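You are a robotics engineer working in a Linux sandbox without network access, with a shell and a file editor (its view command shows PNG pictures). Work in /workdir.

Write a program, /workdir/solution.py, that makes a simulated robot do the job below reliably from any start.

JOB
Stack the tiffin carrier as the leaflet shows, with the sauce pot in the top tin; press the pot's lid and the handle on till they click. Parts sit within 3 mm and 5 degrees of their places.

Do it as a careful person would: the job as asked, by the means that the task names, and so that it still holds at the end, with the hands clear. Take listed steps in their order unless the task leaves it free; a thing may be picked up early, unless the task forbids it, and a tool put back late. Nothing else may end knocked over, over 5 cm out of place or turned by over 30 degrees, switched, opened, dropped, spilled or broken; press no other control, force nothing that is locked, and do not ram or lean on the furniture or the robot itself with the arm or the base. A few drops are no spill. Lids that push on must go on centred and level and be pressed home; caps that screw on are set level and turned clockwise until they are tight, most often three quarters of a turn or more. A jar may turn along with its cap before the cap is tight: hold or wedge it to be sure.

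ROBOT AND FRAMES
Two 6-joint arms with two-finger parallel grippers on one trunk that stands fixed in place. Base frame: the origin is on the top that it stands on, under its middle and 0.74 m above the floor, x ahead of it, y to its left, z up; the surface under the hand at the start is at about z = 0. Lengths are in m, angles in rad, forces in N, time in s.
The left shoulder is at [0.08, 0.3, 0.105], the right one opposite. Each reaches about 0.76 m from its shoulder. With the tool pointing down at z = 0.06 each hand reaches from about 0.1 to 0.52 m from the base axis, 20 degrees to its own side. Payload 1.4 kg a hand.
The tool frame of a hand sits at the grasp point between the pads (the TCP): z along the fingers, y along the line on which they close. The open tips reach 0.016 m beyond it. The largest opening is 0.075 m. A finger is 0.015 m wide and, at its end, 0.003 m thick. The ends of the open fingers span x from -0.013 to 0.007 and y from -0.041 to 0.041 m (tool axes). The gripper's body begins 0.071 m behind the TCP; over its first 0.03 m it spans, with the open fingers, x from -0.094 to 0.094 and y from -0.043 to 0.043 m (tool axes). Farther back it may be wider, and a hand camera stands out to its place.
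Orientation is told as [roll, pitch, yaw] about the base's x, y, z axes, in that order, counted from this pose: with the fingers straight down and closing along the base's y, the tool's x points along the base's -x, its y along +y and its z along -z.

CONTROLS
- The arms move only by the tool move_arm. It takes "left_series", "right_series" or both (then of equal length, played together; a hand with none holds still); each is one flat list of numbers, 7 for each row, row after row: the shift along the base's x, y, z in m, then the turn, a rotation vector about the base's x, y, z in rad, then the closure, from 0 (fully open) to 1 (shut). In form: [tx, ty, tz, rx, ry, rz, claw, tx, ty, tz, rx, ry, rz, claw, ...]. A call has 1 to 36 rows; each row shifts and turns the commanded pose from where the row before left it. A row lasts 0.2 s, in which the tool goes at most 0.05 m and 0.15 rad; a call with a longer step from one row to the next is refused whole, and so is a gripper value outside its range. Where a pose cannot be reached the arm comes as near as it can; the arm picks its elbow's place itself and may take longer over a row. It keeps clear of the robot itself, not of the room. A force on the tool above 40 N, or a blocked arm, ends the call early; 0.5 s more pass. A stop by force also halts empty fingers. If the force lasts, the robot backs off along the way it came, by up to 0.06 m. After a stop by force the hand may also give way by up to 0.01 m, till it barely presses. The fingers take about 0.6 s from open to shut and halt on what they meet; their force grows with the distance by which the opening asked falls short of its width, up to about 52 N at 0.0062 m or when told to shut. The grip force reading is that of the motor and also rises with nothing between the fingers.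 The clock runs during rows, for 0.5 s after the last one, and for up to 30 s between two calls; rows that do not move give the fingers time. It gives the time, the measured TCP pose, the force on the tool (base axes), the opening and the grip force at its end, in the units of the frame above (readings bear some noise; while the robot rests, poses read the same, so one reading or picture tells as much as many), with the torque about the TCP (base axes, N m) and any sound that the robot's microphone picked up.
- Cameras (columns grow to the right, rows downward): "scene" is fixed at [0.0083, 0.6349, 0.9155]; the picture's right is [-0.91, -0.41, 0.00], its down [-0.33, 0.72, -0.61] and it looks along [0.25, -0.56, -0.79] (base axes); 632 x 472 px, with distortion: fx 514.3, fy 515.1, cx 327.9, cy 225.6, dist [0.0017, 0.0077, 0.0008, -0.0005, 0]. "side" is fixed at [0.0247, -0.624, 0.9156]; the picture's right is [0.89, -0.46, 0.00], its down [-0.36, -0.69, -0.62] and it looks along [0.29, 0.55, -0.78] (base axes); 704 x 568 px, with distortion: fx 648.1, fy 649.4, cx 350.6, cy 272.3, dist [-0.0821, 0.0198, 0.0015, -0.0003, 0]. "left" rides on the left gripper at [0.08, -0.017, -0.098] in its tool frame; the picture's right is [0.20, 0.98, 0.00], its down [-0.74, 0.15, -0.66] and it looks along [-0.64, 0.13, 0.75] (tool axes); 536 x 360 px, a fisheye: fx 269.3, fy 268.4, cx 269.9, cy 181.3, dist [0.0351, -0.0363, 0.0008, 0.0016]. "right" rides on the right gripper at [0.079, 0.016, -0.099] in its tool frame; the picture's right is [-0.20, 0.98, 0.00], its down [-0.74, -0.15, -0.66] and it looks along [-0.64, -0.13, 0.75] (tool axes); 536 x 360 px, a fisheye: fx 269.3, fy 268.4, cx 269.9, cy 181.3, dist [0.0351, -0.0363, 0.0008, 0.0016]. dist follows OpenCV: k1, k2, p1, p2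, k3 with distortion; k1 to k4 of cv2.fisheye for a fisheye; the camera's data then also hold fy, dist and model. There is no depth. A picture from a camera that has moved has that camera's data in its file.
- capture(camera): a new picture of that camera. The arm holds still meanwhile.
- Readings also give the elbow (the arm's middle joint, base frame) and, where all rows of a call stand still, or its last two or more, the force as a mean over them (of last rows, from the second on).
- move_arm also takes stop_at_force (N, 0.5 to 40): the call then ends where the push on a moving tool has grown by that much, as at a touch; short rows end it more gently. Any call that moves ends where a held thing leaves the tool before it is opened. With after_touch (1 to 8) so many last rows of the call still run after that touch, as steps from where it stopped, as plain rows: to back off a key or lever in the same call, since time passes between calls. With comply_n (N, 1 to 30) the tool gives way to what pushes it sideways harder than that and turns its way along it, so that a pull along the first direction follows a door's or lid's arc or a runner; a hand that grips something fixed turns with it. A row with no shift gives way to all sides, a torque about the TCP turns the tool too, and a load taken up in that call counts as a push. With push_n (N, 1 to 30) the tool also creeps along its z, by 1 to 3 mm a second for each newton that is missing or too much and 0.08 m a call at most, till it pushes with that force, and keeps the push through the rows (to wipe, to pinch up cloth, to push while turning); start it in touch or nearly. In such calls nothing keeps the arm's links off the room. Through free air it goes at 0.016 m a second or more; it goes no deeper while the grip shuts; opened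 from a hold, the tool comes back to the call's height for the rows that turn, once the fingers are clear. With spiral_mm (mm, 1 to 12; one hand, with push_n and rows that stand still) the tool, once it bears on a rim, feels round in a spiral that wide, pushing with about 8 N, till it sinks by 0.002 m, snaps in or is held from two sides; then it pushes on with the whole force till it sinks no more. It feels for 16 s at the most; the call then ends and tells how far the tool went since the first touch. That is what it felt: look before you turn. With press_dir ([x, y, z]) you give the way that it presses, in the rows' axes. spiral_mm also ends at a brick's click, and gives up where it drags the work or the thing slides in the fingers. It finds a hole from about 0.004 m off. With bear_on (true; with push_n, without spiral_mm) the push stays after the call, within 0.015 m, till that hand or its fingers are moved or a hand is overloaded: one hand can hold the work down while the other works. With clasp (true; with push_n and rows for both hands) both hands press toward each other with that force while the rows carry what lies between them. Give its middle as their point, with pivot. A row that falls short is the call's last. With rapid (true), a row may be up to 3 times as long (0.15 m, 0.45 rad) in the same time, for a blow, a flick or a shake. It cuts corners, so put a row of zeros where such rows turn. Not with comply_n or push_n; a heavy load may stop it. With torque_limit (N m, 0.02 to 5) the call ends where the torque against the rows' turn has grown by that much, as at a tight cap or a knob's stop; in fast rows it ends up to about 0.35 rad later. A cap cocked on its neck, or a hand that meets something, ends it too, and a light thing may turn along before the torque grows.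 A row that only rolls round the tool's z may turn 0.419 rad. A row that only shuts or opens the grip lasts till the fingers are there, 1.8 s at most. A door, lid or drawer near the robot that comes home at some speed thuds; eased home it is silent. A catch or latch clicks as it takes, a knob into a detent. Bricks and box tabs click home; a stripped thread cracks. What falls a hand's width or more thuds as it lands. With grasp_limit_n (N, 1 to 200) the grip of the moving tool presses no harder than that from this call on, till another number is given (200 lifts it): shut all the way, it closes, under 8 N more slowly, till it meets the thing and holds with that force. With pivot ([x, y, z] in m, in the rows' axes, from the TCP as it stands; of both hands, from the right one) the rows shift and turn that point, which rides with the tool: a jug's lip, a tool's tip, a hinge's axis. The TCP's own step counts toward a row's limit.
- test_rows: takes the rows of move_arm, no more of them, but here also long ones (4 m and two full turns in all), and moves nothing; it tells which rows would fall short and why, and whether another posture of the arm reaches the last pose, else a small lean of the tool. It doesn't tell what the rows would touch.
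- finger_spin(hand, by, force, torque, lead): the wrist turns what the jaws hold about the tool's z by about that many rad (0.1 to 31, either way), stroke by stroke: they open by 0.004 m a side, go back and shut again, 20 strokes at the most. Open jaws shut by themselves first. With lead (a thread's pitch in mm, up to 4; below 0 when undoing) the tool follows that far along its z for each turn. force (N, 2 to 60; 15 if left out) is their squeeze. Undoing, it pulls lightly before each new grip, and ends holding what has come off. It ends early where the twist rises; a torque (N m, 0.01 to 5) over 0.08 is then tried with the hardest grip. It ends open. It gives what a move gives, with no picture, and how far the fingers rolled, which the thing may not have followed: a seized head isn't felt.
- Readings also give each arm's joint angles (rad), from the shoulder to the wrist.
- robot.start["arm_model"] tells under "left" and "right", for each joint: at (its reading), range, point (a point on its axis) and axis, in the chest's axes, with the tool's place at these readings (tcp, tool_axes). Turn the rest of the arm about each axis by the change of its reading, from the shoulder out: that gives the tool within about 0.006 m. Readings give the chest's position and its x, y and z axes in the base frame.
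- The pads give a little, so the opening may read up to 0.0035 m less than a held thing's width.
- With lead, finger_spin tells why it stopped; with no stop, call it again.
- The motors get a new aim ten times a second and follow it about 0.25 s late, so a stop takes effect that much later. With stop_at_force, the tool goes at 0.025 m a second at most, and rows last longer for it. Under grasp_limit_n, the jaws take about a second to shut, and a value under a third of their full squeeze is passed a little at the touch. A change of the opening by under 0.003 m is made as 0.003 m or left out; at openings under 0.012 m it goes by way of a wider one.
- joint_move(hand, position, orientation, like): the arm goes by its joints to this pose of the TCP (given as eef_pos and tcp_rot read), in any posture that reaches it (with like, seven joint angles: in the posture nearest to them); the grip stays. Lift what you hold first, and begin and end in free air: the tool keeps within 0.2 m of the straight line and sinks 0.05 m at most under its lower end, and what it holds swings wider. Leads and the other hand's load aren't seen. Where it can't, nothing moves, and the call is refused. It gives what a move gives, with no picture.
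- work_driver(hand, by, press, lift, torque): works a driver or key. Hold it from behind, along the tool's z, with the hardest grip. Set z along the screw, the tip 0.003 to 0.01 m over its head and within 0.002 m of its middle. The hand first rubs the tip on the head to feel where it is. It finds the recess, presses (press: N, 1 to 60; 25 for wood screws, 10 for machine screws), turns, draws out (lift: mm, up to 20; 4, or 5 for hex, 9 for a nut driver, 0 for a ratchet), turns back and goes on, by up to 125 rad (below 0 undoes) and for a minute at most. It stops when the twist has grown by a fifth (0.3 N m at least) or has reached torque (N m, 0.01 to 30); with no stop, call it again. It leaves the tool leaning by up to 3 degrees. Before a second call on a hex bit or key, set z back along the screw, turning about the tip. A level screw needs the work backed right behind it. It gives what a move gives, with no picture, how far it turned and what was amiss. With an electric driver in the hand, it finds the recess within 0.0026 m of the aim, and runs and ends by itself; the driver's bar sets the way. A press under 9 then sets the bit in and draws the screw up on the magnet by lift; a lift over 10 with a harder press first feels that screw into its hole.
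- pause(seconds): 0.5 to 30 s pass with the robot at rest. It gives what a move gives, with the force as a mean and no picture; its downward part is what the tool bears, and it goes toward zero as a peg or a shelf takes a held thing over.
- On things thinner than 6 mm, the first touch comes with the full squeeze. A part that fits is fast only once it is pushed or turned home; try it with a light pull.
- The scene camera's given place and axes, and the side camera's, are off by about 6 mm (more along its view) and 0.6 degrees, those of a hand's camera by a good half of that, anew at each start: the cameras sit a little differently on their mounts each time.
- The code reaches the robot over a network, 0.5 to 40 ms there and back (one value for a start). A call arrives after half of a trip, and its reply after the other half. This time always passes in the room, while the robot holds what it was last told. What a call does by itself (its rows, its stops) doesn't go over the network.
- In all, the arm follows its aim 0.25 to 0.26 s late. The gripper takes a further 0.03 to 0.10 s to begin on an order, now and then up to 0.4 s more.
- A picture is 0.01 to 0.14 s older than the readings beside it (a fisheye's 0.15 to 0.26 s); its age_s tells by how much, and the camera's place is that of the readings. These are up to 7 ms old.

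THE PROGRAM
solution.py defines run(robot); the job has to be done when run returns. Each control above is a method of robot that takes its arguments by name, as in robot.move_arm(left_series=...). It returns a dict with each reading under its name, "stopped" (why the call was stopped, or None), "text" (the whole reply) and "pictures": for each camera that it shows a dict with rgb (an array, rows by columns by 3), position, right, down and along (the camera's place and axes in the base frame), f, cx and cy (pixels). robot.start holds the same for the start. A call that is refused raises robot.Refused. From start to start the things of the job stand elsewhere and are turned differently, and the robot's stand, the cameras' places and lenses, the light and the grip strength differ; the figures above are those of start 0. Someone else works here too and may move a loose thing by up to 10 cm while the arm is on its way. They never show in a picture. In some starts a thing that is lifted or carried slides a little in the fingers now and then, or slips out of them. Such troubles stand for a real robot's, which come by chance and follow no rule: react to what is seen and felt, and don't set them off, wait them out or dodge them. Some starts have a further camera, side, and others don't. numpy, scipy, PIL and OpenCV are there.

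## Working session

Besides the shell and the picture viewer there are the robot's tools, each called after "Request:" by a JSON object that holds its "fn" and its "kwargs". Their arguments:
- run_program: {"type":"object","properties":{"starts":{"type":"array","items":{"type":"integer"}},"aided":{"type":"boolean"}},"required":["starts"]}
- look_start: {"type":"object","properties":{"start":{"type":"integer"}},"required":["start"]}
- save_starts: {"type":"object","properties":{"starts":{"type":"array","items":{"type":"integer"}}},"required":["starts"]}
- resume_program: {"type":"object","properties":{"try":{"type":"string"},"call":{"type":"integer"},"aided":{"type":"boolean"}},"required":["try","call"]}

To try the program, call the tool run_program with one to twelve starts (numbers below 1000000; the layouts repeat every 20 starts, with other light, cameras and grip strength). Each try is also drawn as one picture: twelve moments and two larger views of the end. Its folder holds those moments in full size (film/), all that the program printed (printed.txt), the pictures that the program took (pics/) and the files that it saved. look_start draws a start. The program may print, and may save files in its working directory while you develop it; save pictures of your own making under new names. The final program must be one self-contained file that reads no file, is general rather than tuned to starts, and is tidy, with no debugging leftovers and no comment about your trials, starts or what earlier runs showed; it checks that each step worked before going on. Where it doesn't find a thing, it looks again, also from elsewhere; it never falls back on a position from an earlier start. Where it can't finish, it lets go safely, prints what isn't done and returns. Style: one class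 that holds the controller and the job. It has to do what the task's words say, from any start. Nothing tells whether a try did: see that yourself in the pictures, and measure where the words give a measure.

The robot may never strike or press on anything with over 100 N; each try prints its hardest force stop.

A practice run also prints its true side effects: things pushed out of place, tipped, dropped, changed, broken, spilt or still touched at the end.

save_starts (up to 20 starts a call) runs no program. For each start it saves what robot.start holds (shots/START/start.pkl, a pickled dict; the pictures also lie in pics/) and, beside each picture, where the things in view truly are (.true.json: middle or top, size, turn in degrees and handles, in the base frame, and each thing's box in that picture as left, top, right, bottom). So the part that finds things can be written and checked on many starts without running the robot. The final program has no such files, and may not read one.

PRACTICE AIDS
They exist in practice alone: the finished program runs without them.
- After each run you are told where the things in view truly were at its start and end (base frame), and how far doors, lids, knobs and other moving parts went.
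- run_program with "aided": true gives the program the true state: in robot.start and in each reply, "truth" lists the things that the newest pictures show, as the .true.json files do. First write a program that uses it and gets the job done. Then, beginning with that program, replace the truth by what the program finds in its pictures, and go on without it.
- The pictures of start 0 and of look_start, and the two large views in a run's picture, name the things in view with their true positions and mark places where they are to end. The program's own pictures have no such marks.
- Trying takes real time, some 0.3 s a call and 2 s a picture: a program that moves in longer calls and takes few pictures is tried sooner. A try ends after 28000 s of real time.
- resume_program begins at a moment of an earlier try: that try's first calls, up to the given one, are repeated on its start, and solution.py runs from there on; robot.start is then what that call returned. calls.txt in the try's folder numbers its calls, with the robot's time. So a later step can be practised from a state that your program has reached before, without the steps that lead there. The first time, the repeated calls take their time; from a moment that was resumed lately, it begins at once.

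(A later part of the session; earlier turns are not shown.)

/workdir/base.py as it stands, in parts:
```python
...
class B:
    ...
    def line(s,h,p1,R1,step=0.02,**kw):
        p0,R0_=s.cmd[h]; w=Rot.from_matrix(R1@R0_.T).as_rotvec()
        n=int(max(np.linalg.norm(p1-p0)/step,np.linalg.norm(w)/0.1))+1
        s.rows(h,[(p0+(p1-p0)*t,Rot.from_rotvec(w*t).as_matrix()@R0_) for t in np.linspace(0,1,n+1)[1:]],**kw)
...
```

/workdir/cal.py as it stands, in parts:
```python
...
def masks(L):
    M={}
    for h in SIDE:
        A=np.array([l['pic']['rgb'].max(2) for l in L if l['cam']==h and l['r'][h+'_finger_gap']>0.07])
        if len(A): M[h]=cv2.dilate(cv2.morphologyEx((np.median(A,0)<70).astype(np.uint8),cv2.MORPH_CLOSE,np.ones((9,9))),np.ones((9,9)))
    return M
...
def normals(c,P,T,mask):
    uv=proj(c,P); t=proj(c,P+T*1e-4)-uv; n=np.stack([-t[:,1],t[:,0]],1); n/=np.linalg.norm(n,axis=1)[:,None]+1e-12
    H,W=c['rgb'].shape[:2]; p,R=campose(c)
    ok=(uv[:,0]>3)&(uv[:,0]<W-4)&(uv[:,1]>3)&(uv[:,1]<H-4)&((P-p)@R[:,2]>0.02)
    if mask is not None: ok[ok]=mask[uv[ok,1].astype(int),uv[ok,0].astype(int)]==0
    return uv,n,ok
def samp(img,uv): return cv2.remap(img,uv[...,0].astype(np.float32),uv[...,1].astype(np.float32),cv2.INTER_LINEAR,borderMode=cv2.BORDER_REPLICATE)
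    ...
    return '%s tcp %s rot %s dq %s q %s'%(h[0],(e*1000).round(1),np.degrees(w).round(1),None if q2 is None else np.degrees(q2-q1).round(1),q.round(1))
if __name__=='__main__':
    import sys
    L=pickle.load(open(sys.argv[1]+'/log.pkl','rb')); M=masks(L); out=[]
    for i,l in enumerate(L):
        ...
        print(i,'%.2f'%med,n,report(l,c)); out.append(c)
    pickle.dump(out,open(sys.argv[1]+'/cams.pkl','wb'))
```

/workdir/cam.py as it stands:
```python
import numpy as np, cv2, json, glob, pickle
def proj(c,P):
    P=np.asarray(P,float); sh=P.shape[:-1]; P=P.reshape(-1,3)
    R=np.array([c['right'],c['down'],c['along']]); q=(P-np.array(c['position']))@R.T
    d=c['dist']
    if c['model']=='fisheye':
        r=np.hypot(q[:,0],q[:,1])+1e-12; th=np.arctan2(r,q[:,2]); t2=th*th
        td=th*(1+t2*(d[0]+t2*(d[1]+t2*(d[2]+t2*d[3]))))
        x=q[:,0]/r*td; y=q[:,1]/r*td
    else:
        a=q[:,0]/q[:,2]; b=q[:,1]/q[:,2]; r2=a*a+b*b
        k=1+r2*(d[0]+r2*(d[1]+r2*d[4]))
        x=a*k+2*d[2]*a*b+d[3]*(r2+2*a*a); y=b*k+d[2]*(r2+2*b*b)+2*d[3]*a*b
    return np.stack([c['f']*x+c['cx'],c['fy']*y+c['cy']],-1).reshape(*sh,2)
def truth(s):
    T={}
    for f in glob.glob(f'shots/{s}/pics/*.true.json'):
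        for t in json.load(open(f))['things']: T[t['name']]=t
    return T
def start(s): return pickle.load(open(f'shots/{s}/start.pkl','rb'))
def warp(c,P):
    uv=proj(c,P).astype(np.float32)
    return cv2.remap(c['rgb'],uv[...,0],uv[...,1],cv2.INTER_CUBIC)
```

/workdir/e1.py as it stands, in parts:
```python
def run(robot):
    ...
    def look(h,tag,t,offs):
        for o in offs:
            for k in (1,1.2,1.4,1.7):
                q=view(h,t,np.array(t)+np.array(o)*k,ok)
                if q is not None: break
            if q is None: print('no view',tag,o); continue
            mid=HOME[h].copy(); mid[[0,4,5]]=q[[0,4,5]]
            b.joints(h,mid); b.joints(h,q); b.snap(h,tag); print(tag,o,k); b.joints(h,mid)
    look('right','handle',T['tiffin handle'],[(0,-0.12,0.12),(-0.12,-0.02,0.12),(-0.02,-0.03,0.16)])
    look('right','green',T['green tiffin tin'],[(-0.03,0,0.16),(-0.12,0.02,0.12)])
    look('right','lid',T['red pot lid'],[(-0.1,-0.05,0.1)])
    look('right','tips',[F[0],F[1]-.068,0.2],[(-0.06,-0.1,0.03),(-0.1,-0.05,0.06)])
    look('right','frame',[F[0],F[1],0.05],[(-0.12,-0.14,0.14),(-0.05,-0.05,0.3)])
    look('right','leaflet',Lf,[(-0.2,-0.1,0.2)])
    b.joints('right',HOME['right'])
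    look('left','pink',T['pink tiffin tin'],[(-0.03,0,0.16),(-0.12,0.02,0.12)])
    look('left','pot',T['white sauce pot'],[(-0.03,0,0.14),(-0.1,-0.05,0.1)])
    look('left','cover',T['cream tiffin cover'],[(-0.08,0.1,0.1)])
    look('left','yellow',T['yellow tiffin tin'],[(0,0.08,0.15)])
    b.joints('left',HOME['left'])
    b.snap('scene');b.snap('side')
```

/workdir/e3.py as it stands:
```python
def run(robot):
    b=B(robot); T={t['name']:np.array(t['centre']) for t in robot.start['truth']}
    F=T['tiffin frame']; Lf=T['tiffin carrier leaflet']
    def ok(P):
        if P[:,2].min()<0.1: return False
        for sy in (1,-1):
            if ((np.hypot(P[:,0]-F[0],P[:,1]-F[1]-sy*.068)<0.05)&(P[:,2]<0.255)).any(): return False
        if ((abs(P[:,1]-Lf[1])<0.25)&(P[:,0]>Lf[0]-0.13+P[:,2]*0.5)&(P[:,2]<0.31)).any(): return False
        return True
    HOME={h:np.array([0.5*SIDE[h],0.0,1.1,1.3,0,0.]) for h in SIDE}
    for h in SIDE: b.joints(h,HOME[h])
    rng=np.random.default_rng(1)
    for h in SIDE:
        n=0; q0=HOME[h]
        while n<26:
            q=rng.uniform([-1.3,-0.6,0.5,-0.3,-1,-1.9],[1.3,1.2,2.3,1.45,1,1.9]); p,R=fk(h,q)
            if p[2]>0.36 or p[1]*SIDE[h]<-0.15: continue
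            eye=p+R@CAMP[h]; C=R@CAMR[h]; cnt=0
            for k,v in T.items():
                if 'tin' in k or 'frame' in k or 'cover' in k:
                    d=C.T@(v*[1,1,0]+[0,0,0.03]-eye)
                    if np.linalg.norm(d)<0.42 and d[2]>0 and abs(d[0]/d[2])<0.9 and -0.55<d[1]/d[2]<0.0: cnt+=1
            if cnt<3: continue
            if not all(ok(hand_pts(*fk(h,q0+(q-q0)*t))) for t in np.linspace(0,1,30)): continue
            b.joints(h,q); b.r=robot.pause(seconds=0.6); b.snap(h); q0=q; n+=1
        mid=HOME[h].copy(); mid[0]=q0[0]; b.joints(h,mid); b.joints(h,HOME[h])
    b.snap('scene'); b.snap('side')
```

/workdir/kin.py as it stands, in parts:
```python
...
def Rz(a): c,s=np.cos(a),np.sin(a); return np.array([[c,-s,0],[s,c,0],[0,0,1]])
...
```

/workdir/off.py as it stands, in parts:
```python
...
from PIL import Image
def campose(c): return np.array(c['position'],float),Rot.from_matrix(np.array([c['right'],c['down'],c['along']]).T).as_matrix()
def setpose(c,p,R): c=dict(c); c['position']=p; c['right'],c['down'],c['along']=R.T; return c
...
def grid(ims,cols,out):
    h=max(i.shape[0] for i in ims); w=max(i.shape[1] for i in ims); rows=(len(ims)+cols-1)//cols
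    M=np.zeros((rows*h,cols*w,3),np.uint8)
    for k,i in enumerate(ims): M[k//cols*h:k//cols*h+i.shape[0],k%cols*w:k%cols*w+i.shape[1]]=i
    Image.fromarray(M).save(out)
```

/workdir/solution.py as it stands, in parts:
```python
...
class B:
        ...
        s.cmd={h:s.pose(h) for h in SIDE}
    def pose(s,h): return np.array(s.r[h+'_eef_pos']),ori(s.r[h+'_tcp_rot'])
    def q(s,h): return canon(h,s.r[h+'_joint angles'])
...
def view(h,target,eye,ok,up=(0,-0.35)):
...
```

```bash
cd /workdir; export OMP_NUM_THREADS=1; cat > prof.py <<'E'
from cal import *
import sys
V=[]
for run in ('runs/004_start2','runs/006_start15','runs/006_start8'):
    L=pickle.load(open(run+'/log.pkl','rb')); C=pickle.load(open(run+'/cams.pkl','rb')); M=masks(L)
    for i,(l,c) in enumerate(zip(L,C)):
        if c is None or (run[5:8]=='004' and i in(2,10,11)): continue
        g=cv2.GaussianBlur(np.log(c['rgb'].astype(np.float32)+10),(0,0),0.6)
        V.append((c,{t['name']:t for t in l['truth']},M[l['cam']],cv2.Sobel(g,-1,1,0,ksize=1)/2,cv2.Sobel(g,-1,0,1,ksize=1)/2))
def evid(key,rs,zs,off=0,dmax=0.33):
    acc=np.zeros((len(zs),len(rs))); cnt=acc.copy()+1e-9
    a=np.linspace(0,2*np.pi,48,endpoint=False); u=np.stack([np.cos(a),np.sin(a),0*a],1); T=np.stack([-u[:,1],u[:,0],0*a],1)
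    for c,tr,m,gx,gy in V:
        for n,t in tr.items():
            if key not in n or t['tilt']: continue
            for s in ((1,-1) if off else (0,)):
                ce=np.array([*t['centre'][:2],0])+Rz(np.radians(t['yaw']))@[s*off,0,0]; d=np.linalg.norm(ce+[0,0,zs.mean()]-c['position'])
                if d>dmax: continue
                P=ce+rs[None,:,None,None]*u[None,None]+zs[:,None,None,None]*np.array([0,0,1.]); P=P.reshape(-1,3)
                uv,nn,ok=normals(c,P,np.tile(T,(len(P)//48,1)),m)
                if ok.mean()<0.6: continue
                uv=uv.reshape(len(zs),-1,2); nn=nn.reshape(len(zs),-1,2)
                e=np.linalg.norm(samp(gx,uv)*nn[...,:1]+samp(gy,uv)*nn[...,1:],axis=2); e=e/(e+0.1); w=ok.reshape(e.shape)/d**2
                acc+=(e*w).reshape(len(zs),len(rs),48).sum(2); cnt+=w.reshape(len(zs),len(rs),48).sum(2)
    E=acc/cnt; from scipy.ndimage import maximum_filter
    pk=np.argwhere((E==maximum_filter(E,7))); pk=sorted(pk,key=lambda k:-E[tuple(k)])[:6]
    print(key,off,[(round(float(rs[j])*1e3,1),round(float(zs[i])*1e3-8,1),round(float(E[i,j]),2)) for i,j in pk])
    S=int(round((rs[1]-rs[0])*1e3*10)); im=cv2.applyColorMap(np.uint8(255*(E-E.min())/np.ptp(E))[::-1],cv2.COLORMAP_TURBO)[...,::-1]; im=cv2.resize(im,None,fx=S,fy=S,interpolation=cv2.INTER_CUBIC)
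    for r in range(0,70,5):
        x=int((r-rs[0]*1e3)*10+S/2); cv2.line(im,(x,0),(x,2000),(255,255,255),1) if r%10==0 else 0; cv2.putText(im,str(r),(x,10),0,.35,(255,255,255))
    for z in range(0,230,5):
        y=int((zs[-1]*1e3-8-z)*10+S/2); cv2.line(im,(0,y),(2000,y),(255,255,255),1) if z%10==0 else 0; cv2.putText(im,str(z),(0,y),0,.35,(255,255,255))
    cv2.putText(im,key,(30,25),0,.5,(255,255,255)); return im
A=lambda a,b,s=0.4:np.arange(a,b,s)/1e3
if __name__=='__main__':
    ims=[evid(' tin',A(44,60),A(6,57)),evid('pink',A(18,36),A(6,40)),evid(' tin',A(1,13),A(26,50),0.068),evid('sauce pot',A(13,27),A(6,40)),evid('lid',A(13,28),A(6,28)),evid('cover',A(3,15),A(10,40)),evid('cover',A(46,59),A(6,24)),evid('frame',A(48,60),A(5,20)),evid('handle',A(1,13),A(6,34),0.068)]
    H=max(i.shape[0] for i in ims); Image.fromarray(np.hstack([np.pad(i,((0,H-i.shape[0]),(0,6),(0,0))) for i in ims])).save('v/a.png')
E
time python3 prof.py
```

```text
 tin 0 [(51.6, 43.6, 0.75), (55.6, 43.6, 0.73), (54.8, 3.6, 0.5), (49.2, 35.6, 0.48), (46.4, 30.4, 0.47), (45.2, 33.2, 0.47)]
pink 0 [(27.2, 13.2, 0.47), (22.0, 17.6, 0.4), (28.0, 20.0, 0.37), (19.6, 15.2, 0.37), (24.4, 4.4, 0.36), (18.0, 10.8, 0.36)]
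 tin 0.068 [(3.8, 36.0, 0.78), (9.8, 36.0, 0.61), (9.8, 28.4, 0.49), (1.0, 21.2, 0.39), (3.0, 18.4, 0.39)]
sauce pot 0 [(17.8, 26.8, 0.81), (17.8, 22.8, 0.73), (23.0, 15.6, 0.72), (21.0, 26.4, 0.68), (22.2, 3.2, 0.55), (13.0, 4.0, 0.43)]
lid 0 [(24.2, 14.0, 0.74), (23.4, -0.8, 0.55), (27.8, 8.0, 0.53), (13.0, -2.0, 0.36), (14.2, 2.0, 0.35), (16.6, 4.8, 0.35)]
cover 0 [(11.8, 25.6, 0.79), (10.6, 10.0, 0.69), (4.2, 3.6, 0.58), (3.4, 18.4, 0.46)]
cover 0 [(55.2, 6.4, 0.81)]
frame 0 [(56.0, 3.4, 0.59)]
handle 0.068 [(9.8, 15.6, 0.52), (3.0, 16.4, 0.51), (9.0, -1.6, 0.47), (1.0, 4.4, 0.44), (3.8, 8.0, 0.42), (10.2, 5.6, 0.39)]
real	0m15.996s
user	0m14.396s
sys	0m1.208s
```

View /workdir/v/a.png

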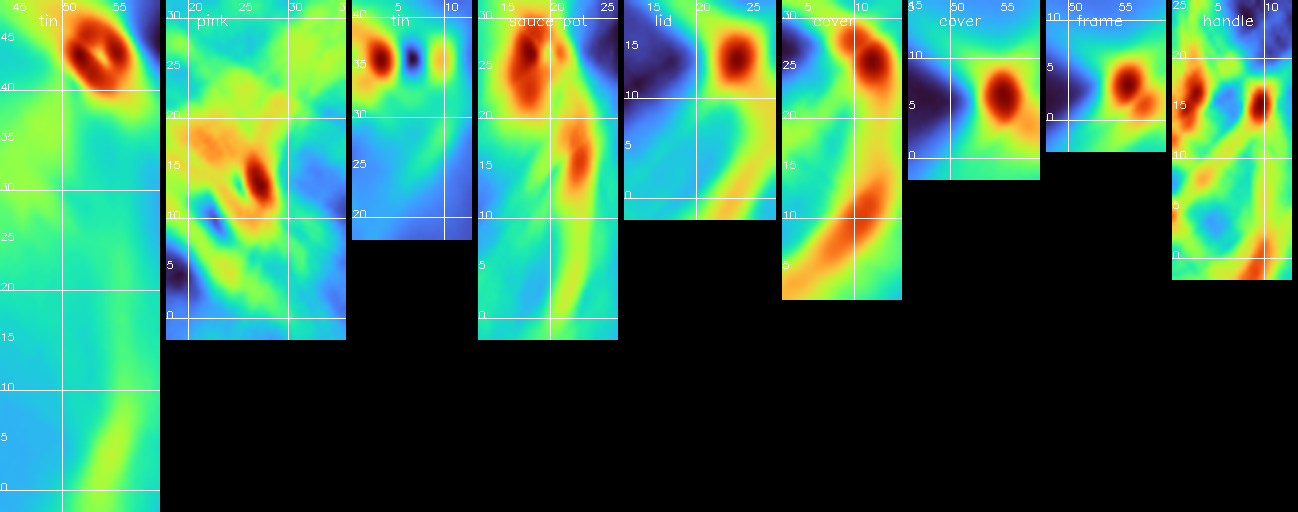

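```bash
cd /workdir; export OMP_NUM_THREADS=1; cat > t.py <<'E'
from prof import *
from cam import warp
def rect(c,o,ax,az,xr,zr,S=4):
    a,z=np.meshgrid(np.arange(xr[0],xr[1],1/S),np.arange(zr[1],zr[0],-1/S))
    im=warp(c,o+a[...,None]*ax/1e3+z[...,None]*az/1e3); im=(255*(im/255.)**0.75).astype(np.uint8)
    for v in range(-100,230,10):
        x=int((v-xr[0])*S); y=int((zr[1]-v)*S)
        cv2.line(im,(x,0),(x,8),(0,255,0)); cv2.putText(im,str(v),(x-8,18),0,.3,(0,255,0)); cv2.line(im,(0,y),(8,y),(0,255,0)); cv2.putText(im,str(v),(8,y+3),0,.3,(0,255,0))
        for w in range(-100,230,10): cv2.circle(im,(x,int((zr[1]-w)*S)),1,(0,255,0),-1)
    return im
up=[];ly=[];tips=[]
for c,tr,m,_,_ in V:
    t=tr.get('tiffin handle')
    if t:
        ce=np.array(t['centre']); d=c['position']-ce; Y=Rz(np.radians(t['yaw']))
        pts=ce+np.outer([-.07,-.03,0,.03,.07],Y[:,0]); ok=normals(c,pts,pts*0+1,m)[2].all()
        if ok: (ly if t['tilt'] else up).append((np.linalg.norm(d),c,ce,Y,d/np.linalg.norm(d)))
    t=tr.get('tiffin frame')
    if t:
        for s in (1,-1):
            ce=np.array([t['centre'][0],t['centre'][1]+s*.068,.21]); d=c['position']-ce
            if normals(c,ce[None],np.ones((1,3)),m)[2][0]: tips.append((np.linalg.norm(d),c,ce,s,d))
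Z=np.array([0,0,1.]); ims=[]
up.sort(key=lambda u:u[0]/abs(u[4]@u[3][:,1]))
for u in up[:2]: ims.append(rect(u[1],u[2]*[1,1,0]+[0,0,.008],u[3][:,0],Z,(-90,90),(-15,65)))
ly.sort(key=lambda u:u[0]/u[4][2])
for u in ly[:1]: ims.append(rect(u[1],u[2]*[1,1,0]+[0,0,.019],u[3][:,0],u[3][:,1],(-90,90),(-40,40)))
for sg in (1,-1):
    ly.sort(key=lambda u:u[0]-0.3*sg*(u[4]@u[3][:,1])); u=ly[0]; print(u[0],u[4]@u[3])
    ims.append(rect(u[1],u[2]*[1,1,0]+[0,0,.019],u[3][:,0],np.cross(u[4],u[3][:,0]),(-90,90),(-40,40)))
tips.sort(key=lambda u:u[0]**2/np.hypot(*u[4][:2])); row=[]
for sg in (1,-1):
  for u in [u for u in tips if u[3]==sg][:2]:
    ax=np.cross(Z,u[4]); ax/=np.linalg.norm(ax); row.append(rect(u[1],u[2]*[1,1,0],ax,Z,(-11,11),(185,225),8))
ims.append(np.hstack(row)); grid(ims,2,'v/a.png')
E
python3 t.py
```

```text
0.2855248148668893 [ 0.2979263  -0.7492645   0.59147496]
0.2855248148668893 [ 0.2979263  -0.7492645   0.59147496]
```

View /workdir/v/a.png

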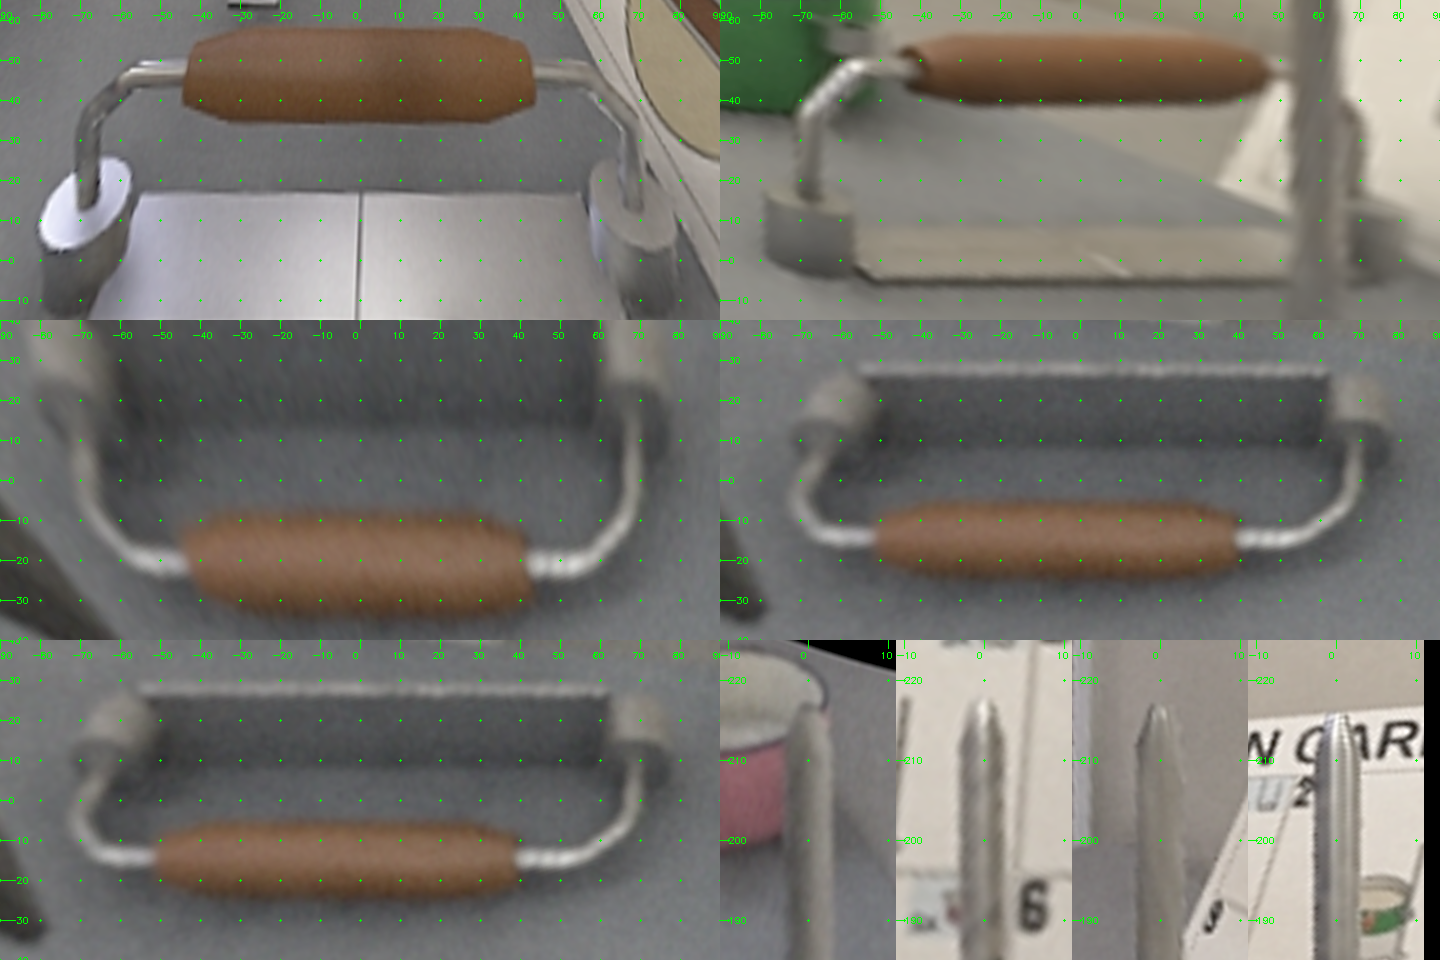

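```bash
cd /workdir; export OMP_NUM_THREADS=1
cat > t.py <<'E'
from prof import *
from cam import start,truth
import collections
def opp(rgb):
    g=np.log(rgb.astype(np.float32)+10); return np.stack([g.mean(-1),(g[...,0]-g[...,1])*.707,(g[...,0]+g[...,1]-2*g[...,2])*.408],-1)
S=collections.defaultdict(list)
VV=[(c,tr,m) for c,tr,m,_,_ in V[::3]]+[(start(s)['pictures'][k],truth(s),None) for s in range(20) for k in('scene','side')]
for c,tr,m in VV:
    F=opp(c['rgb']); gx,gy=np.meshgrid(np.arange(.15,.55,.01),np.arange(-.45,.5,.01)); P=np.stack([gx,gy,0*gx],-1).reshape(-1,3)
    uv,_,ok=normals(c,P,P*0+1,m)
    if ok.sum()<50: continue
    F-=np.median(samp(F,uv[ok][None])[0],0)
    for n,t in tr.items():
        ce=np.array(t['centre']); d=c['position']-ce; h=d*[1,1,0]/np.hypot(*d[:2])
        if n.endswith('tin'): P=ce+h*.055+[0,0,-.005]
        elif n=='red pot lid' : P=ce+[0,0,.008]
        elif n=='white sauce pot': P=ce+[0,0,.009]
        elif 'cover' in n: P=ce+h*.03-[0,0,.006]
        elif 'handle' in n: P=ce+[0,0,.019] if not t['tilt'] else None
        elif 'leaflet' in n: P=ce+[.0,0.02,.06]
        else: continue
        if P is None: continue
        uv,_,ok=normals(c,P[None],P[None]*0+1,m)
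        if ok[0]: S[n].append(samp(F,uv[None])[0,0])
for n,v in S.items():
    v=np.array(v); ch=np.hypot(v[:,1],v[:,2]); k=ch>(0.12 if 'leaf' not in n else 0); v=v[k]; ch=ch[k]; hue=np.degrees(np.arctan2(v[:,2],v[:,1])); hue=(hue+120)%360-120 if 'blue' not in n else hue%360
    print('%-24s'%n,len(v),'L',np.percentile(v[:,0],[5,50,95]).round(2),'chroma',np.percentile(ch,[5,50,95]).round(2),'hue',np.percentile(hue,[5,25,50,75,95]).round(0))
# leaflet edges: top and bottom in (x,z), sides
def line_ev(A,B):
    acc=0;cnt=0
    for c,tr,m,gx,gy in V:
        t=tr.get('tiffin carrier leaflet')
        if not t: continue
        ce=np.array(t['centre'])*[1,1,0]; P=ce+A[:,None]+(B-A)[:,None]*np.linspace(0.05,.95,20)[None,:,None]; T=np.repeat(B-A,20,0)
        uv,n,ok=normals(c,P.reshape(-1,3),T,m); uv=uv.reshape(len(A),20,2); n=n.reshape(uv.shape); ok=ok.reshape(len(A),20)
        e=np.linalg.norm(samp(gx,uv)*n[...,:1]+samp(gy,uv)*n[...,1:],axis=2); acc=acc+(e/(e+.1)*ok).sum(1); cnt=cnt+ok.sum(1)
    s=acc/(cnt+1); i=s.argmax(); print(A[i].round(4),B[i].round(4),s[i].round(2))
for xs,zs in ((A(-110,-80,1),A(-3,14,1)),(A(20,110,2),A(245,275,1))):
    g=np.array([[x,0,z] for x in xs for z in zs]); line_ev(g+[0,-.2,0],g+[0,.2,0])
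for sg in (1,-1):
    g=[([-.096,sg*y,0.003],[x,sg*y,.263]) for y in A(205,215,1) for x in A(30,110,2)]; line_ev(*np.array(g).transpose(1,0,2))
E
python3 t.py
```

```text
yellow tiffin tin        53 L [-0.62 -0.41 -0.22] chroma [0.21 0.96 1.27] hue [74. 79. 81. 82. 83.]
blue tiffin tin          44 L [-0.78 -0.6  -0.32] chroma [0.16 0.62 0.76] hue [239. 241. 243. 246. 250.]
pink tiffin tin          56 L [-0.41 -0.18 -0.02] chroma [0.18 0.31 0.34] hue [ 3. 12. 18. 21. 24.]
white sauce pot          48 L [-0.59 -0.25  0.26] chroma [0.17 0.67 0.97] hue [38. 40. 42. 44. 46.]
cream tiffin cover       71 L [0.3  0.45 0.53] chroma [0.13 0.17 0.19] hue [73. 74. 76. 77. 78.]
tiffin handle            26 L [-0.6  -0.4  -0.22] chroma [0.18 0.43 0.52] hue [54. 58. 59. 61. 62.]
tiffin carrier leaflet   57 L [0.17 0.62 0.66] chroma [0.03 0.05 0.07] hue [63. 68. 71. 74. 79.]
green tiffin tin         46 L [-0.84 -0.67 -0.37] chroma [0.23 0.48 0.52] hue [ 81. 155. 159. 162. 165.]
red pot lid              57 L [-0.37 -0.16  0.02] chroma [0.58 0.82 1.  ] hue [33. 35. 36. 36. 37.]
[-0.098 -0.2    0.007] [-0.098  0.2    0.007] 0.69
[ 0.054 -0.2    0.266] [0.054 0.2   0.266] 0.63
[-0.096  0.211  0.003] [0.052 0.211 0.263] 0.73
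[-0.096 -0.211  0.003] [ 0.05  -0.211  0.263] 0.69
```

```bash
cd /workdir; mkdir -p src; cat > src/a_geo.py <<'E'
"""Stacks the tiffin carrier: four tins, sauce pot, pot lid, cover and handle.

Outlines of the parts are fitted to the camera pictures. One Kalman filter holds the poses of
the parts together with the errors of the arms and cameras, so every look also calibrates.
Poses are 4 x 4 matrices; a part's own frame lies in the middle of its underside.
"""
import itertools

import cv2
import numpy as np
from scipy.spatial import ConvexHull
from scipy.spatial.transform import Rotation

MM = 0.001
DEG = np.pi / 180
UP = np.array([0.0, 0.0, 1.0])


# ---------------------------------------------------------------- poses (all take batches)

def pose(step):
    """The pose for a shift and a rotation vector."""
    step = np.asarray(step, float)
    out = shift(step[..., :3])
    turns = Rotation.from_rotvec(step[..., 3:].reshape(-1, 3)).as_matrix()
    out[..., :3, :3] = turns.reshape(step.shape[:-1] + (3, 3))
    return out


def step_of(T):
    """The shift and the rotation vector of a pose."""
    turn = Rotation.from_matrix(T[..., :3, :3].reshape(-1, 3, 3)).as_rotvec()
    return np.concatenate([T[..., :3, 3], turn.reshape(T.shape[:-2] + (3,))], -1)


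def shift(by):
    by = np.asarray(by, float)
    out = np.zeros(by.shape[:-1] + (4, 4)) + np.eye(4)
    out[..., :3, 3] = by
    return out


def spin(axis, angle):
    i, j = {'x': (1, 2), 'y': (2, 0), 'z': (0, 1)}[axis]
    out = np.zeros(np.shape(angle) + (4, 4)) + np.eye(4)
    out[..., i, i] = out[..., j, j] = np.cos(angle)
    out[..., j, i] = np.sin(angle)
    out[..., i, j] = -out[..., j, i]
    return out


def inv(T):
    return np.linalg.inv(T)


def turned(T, vectors):
    return vectors @ np.swapaxes(T[..., :3, :3], -1, -2)


def placed(T, points):
    return turned(T, points) + T[..., None, :3, 3]


def unit(v):
    return v / (np.linalg.norm(v, axis=-1, keepdims=True) + 1e-12)


def gap_between(A, B):
    """The shift and the turn, in base axes, that take pose A to pose B."""
    return np.concatenate([B[..., :3, 3] - A[..., :3, 3], step_of(B @ inv(A))[..., 3:]], -1)


def moved(T, step):
    """Pose T shifted and turned about its own origin, in base axes."""
    step = np.asarray(step, float)
    out = pose(step) @ T
    out[..., :3, 3] = T[..., :3, 3] + step[..., :3]
    return out


def tilt_of(T):
    return np.arccos(np.clip(T[..., 2, 2], -1, 1))


def yaw_of(T):
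    return np.arctan2(T[..., 1, 0], T[..., 0, 0])


def spread(across, upward, tilt, yaw):
    """A covariance from standard deviations in mm and degrees."""
    return np.diag(np.square([across * MM, across * MM, upward * MM,
                              tilt * DEG, tilt * DEG, yaw * DEG]))


# ---------------------------------------------------------------- arms and cameras

SIDE = {'left': 1, 'right': -1}
OTHER = {'left': 'right', 'right': 'left'}
UPPER_ARM, FOREARM, FOREARM_BEND, WRIST = 0.264, 0.2522, 0.2402, 0.074
TCP_FROM_WRIST = np.array([0.044, 0.0, 0.1663])
JOINT_LOW = np.array([-2.58, -1.536, 0.035, -1.536, -1.536, -2.059])
JOINT_HIGH = np.array([2.58, 2.059, 3.054, 1.536, 1.536, 2.059])
FINGERS_DOWN = spin('y', np.pi)
OPEN = 0.075


def arm_root(hand):
    return np.array([0.06, 0.3 * SIDE[hand], 0.105])


def arm_links(hand, q):
    """Poses of upper arm, forearm, wrist and tool for joint angles q."""
    upper = shift(arm_root(hand)) @ spin('z', q[..., 0]) @ shift([0.02, 0, 0]) @ spin('y', q[..., 1])
    fore = upper @ shift(UP * UPPER_ARM) @ spin('y', q[..., 2] - FOREARM_BEND)
    wrist = fore @ shift(UP * FOREARM) @ spin('y', q[..., 3] + FOREARM_BEND) @ shift(UP * WRIST)
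    return upper, fore, wrist, wrist @ spin('x', q[..., 4]) @ spin('z', q[..., 5]) @ shift(TCP_FROM_WRIST)


def tool_at(hand, q):
    return arm_links(hand, q)[3]


def joints_for(hand, T):
    """Joint angles for a tool pose; out of reach they lie beyond the elbow's range."""
    w = T[..., :3, 3] - T[..., :3, :3] @ TCP_FROM_WRIST - arm_root(hand)
    swing = np.arctan2(w[..., 1], w[..., 0])
    M = spin('z', -swing) @ T
    pitch = (np.arctan2(M[..., 0, 2], M[..., 2, 2]) + 0.5) % (2 * np.pi) - 0.5
    r = np.hypot(w[..., 0], w[..., 1]) - 0.02 - WRIST * np.sin(pitch)
    z = w[..., 2] - WRIST * np.cos(pitch)
    c = (r * r + z * z - UPPER_ARM ** 2 - FOREARM ** 2) / (2 * UPPER_ARM * FOREARM)
    bend = np.arccos(np.clip(c, -1, 1))
    shoulder = np.arctan2(r, z) - np.arctan2(FOREARM * np.sin(bend), UPPER_ARM + FOREARM * np.cos(bend))
    elbow = np.where(c < 0.98, bend + FOREARM_BEND, -1.0)
    return np.stack([swing, shoulder, elbow, pitch - shoulder - elbow,
                     -np.arcsin(np.clip(M[..., 1, 2], -1, 1)),
                     np.arctan2(M[..., 1, 0], M[..., 1, 1])], -1)


def joint_room(q):
    """How far the nearest joint is from its stop; the wrist's yaw keeps off its singular ends."""
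    room = np.minimum(q - JOINT_LOW, JOINT_HIGH - q)
    return (room - [0, 0, 0, 0, 0.2, 0]).min(-1)


def pixels(lens, points):
    """Where points, given in a camera's axes, fall in its picture."""
    x, y, z = np.moveaxis(points, -1, 0)
    k = lens['dist']
    if lens['model'] == 'fisheye':
        r = np.hypot(x, y) + 1e-12
        angle = np.minimum(np.arctan2(r, z), 1.3)
        a2 = angle * angle
        scale = angle * (1 + a2 * (k[0] + a2 * (k[1] + a2 * (k[2] + a2 * k[3])))) / r
        u, v = x * scale, y * scale
    else:
        z = np.maximum(z, np.hypot(x, y) / 1.3 + 1e-9)
        x, y = x / z, y / z
        r2 = x * x + y * y
        scale = 1 + r2 * (k[0] + r2 * (k[1] + r2 * k[4]))
        u = x * scale + 2 * k[2] * x * y + k[3] * (r2 + 2 * x * x)
        v = y * scale + k[2] * (r2 + 2 * y * y) + 2 * k[3] * x * y
    return np.stack([lens['f'] * u + lens['cx'], lens['fy'] * v + lens['cy']], -1)


def in_picture(lens, uv, border=4):
    rows, columns = lens['rgb'].shape[:2]
    inside = ((uv >= border) & (uv < np.array([columns, rows]) - 1 - border)).all(-1)
    if lens['model'] == 'fisheye':
        inside &= np.hypot(uv[..., 0] - lens['cx'], uv[..., 1] - lens['cy']) < lens['f'] - border
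    return inside


def camera_pose(lens):
    T = shift(lens['position'])
    T[:3, :3] = Rotation.from_matrix(np.array([lens['right'], lens['down'], lens['along']]).T).as_matrix()
    return T


# ---------------------------------------------------------------- shapes (sizes in mm)

def circle(count):
    a = np.linspace(0, 2 * np.pi, count, endpoint=False)
    return np.stack([np.cos(a), np.sin(a), 0 * a], 1)


def solid(corners):
    """A convex body as the planes that bound it."""
    planes = ConvexHull(np.array(corners, float) * MM).equations
    return planes[np.unique(planes.round(5), axis=0, return_index=True)[1]]


def box(xs, ys, zs):
    return solid(list(itertools.product(xs, ys, zs)))


def drum(radius, low, high, x=0):
    return solid([p * radius + [x, 0, z] for p in circle(16 if radius > 12 else 8) for z in (low, high)])


def depth_outside(planes, points):
    return (points @ planes[:, :3].T + planes[:, 3]).max(-1)


def hides(planes, eye, points, grow):
    """Whether a convex body, grown by so much, lies between the eye and each point."""
    start = planes[:, :3] @ eye + planes[:, 3] - grow
    slope = (points - eye) @ planes[:, :3].T + 1e-12
    crossing = -start / slope
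    enter = np.where(slope < 0, crossing, 0).max(-1).clip(0)
    return enter < np.where(slope > 0, crossing, 1).min(-1).clip(None, 1)


def edge(points, tangents, outward, cue, tube=0.0, faces=None, show='always'):
    """Samples of an edge. With tube, the two flanks of a round bar along it are meant; with
    faces, it shows only as a 'contour', or only as a 'crease', between those two normals."""
    return dict(points=points * MM, tangents=tangents, outward=outward, cue=cue,
                tube=np.reshape(tube, (-1, 1)) * MM, faces=faces, show=show,
                pitch=np.linalg.norm(points[1] - points[0]) * MM)


def hoop(radius, z, cue='any', x=0, show='always', face=1, tube=0.0):
    out = circle(int(np.clip(1.6 * radius + 8, 12, 80)))
    return edge(out * radius + [x, 0, z], np.cross(UP, out), out, cue, tube, (out, UP * face), show)


def bar(start, end, radius, cue='any', end_radius=None):
    start, end = np.array(start, float), np.array(end, float)
    count = int(np.clip(np.linalg.norm(end - start) / 3.5, 3, 44))
    t = (np.arange(count)[:, None] + 0.5) / count
    along = np.tile(unit(end - start), (count, 1))
    tube = radius + t * ((end_radius or radius) - radius)
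    return edge(start + t * (end - start), along, np.cross(along, unit(np.ones(3))), cue, tube)


def can(radius, low, high, cue, x=0, crease='any'):
    """The outline of an upright cylinder."""
    return [hoop(radius, low, cue, x, 'contour', -1), hoop(radius, high, cue, x, 'contour'),
            bar([x, 0, low], [x, 0, high], radius, cue)] + (
                [hoop(radius, high, crease, x, 'crease')] if crease else [])


def outline(edges, eye):
    """Points, tangents, outward directions, cues and spacings of edges, as seen from the eye."""
    found = []
    for e in edges:
        points, sight = e['points'], unit(eye - e['points'])
        flanks = [(points, e['outward'], e['cue'])]
        keep = np.ones(len(points), bool)
        if e['tube'].any():
            side = unit(np.cross(e['tangents'], sight))
            flanks = [(points + sign * side * e['tube'], sign * side, e['cue']) for sign in (1, -1)]
            keep = np.abs((e['tangents'] * sight).sum(1)) < 0.97
        elif e['show'] != 'always':
            first, second = [(normal * sight).sum(1) > 0 for normal in e['faces']]
            keep = first != second if e['show'] == 'contour' else first & second
            flanks = [(points, e['faces'][0] + e['faces'][1], e['cue'])]
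        for at, outward, cue in flanks:
            count = keep.sum()
            found.append((at[keep], e['tangents'][keep], outward[keep],
                          np.full(count, cue, object), np.full(count, e['pitch'])))
    return [np.concatenate(column) for column in zip(*found)]


def studs(*rings):
    """Points round circles (radius, z, x), which stand for a carried part's skin."""
    return np.vstack([circle(max(6, int(r / 1.7))) * r + [x, 0, z] for r, z, x in rings]) * MM


ROD_X, ROD_TOP, BOARD = 68, 209 * MM, 8 * MM
ENDS = (-ROD_X, ROD_X)
TINS = ('green', 'yellow', 'blue', 'pink')
# Hue in degrees, its tolerance, and the least and most chroma of each paint.
PAINTS = {'green': (159, 22, 0.22, 2), 'yellow': (81, 11, 0.5, 2), 'blue': (243, 20, 0.3, 2),
          'pink': (16, 15, 0.16, 0.5), 'red': (39, 11, 0.45, 2), 'wood': (59, 10, 0.22, 0.7),
          'cream': (76, 16, 0.1, 0.3)}


def tin_shape(colour):
    eyelets = [e for x in ENDS for e in can(9.5, 28, 36, 'any', x) + [hoop(3.8, 36, 'any', x)]]
    body = [hoop(53.6, 43.3, 'dark', tube=1.8), bar([0, 0, 6], [0, 0, 41], 55, colour),
            hoop(54.8, 3.8, colour, 0, 'contour', -1)]
    return dict(edges=body + eyelets, body=body, marks=eyelets, paint=colour, turn=np.pi,
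                solids=[drum(55, 2, 44)] + [drum(9.5, 28, 36, x) for x in ENDS],
                skin=studs((53, 0, 0), (55, 22, 0), (55, 45, 0), *[(9.5, 30, x) for x in ENDS]),
                patch=np.array([[55, y, z] for y in (-14, 0, 14) for z in (12, 22)]) * MM)


def handle_shape():
    edges = [bar([-30, 0, 48], [30, 0, 48], 8.9, 'wood')]
    edges += [bar([-55, y, 3], [55, y, 3], 0) for y in (-13, 13)]
    for s in (-1, 1):
        wire = [[44 * s, 0, 48], [55 * s, 0, 48], [63 * s, 0, 43], [68 * s, 0, 33], [68 * s, 0, 17]]
        edges += [bar(a, b, 2.7) for a, b in zip(wire, wire[1:])] + can(9.5, 0, 16, 'any', ROD_X * s)
        edges += [bar([30 * s, 0, 48], [43 * s, 0, 48], 8.9, 'wood', 5.8)]
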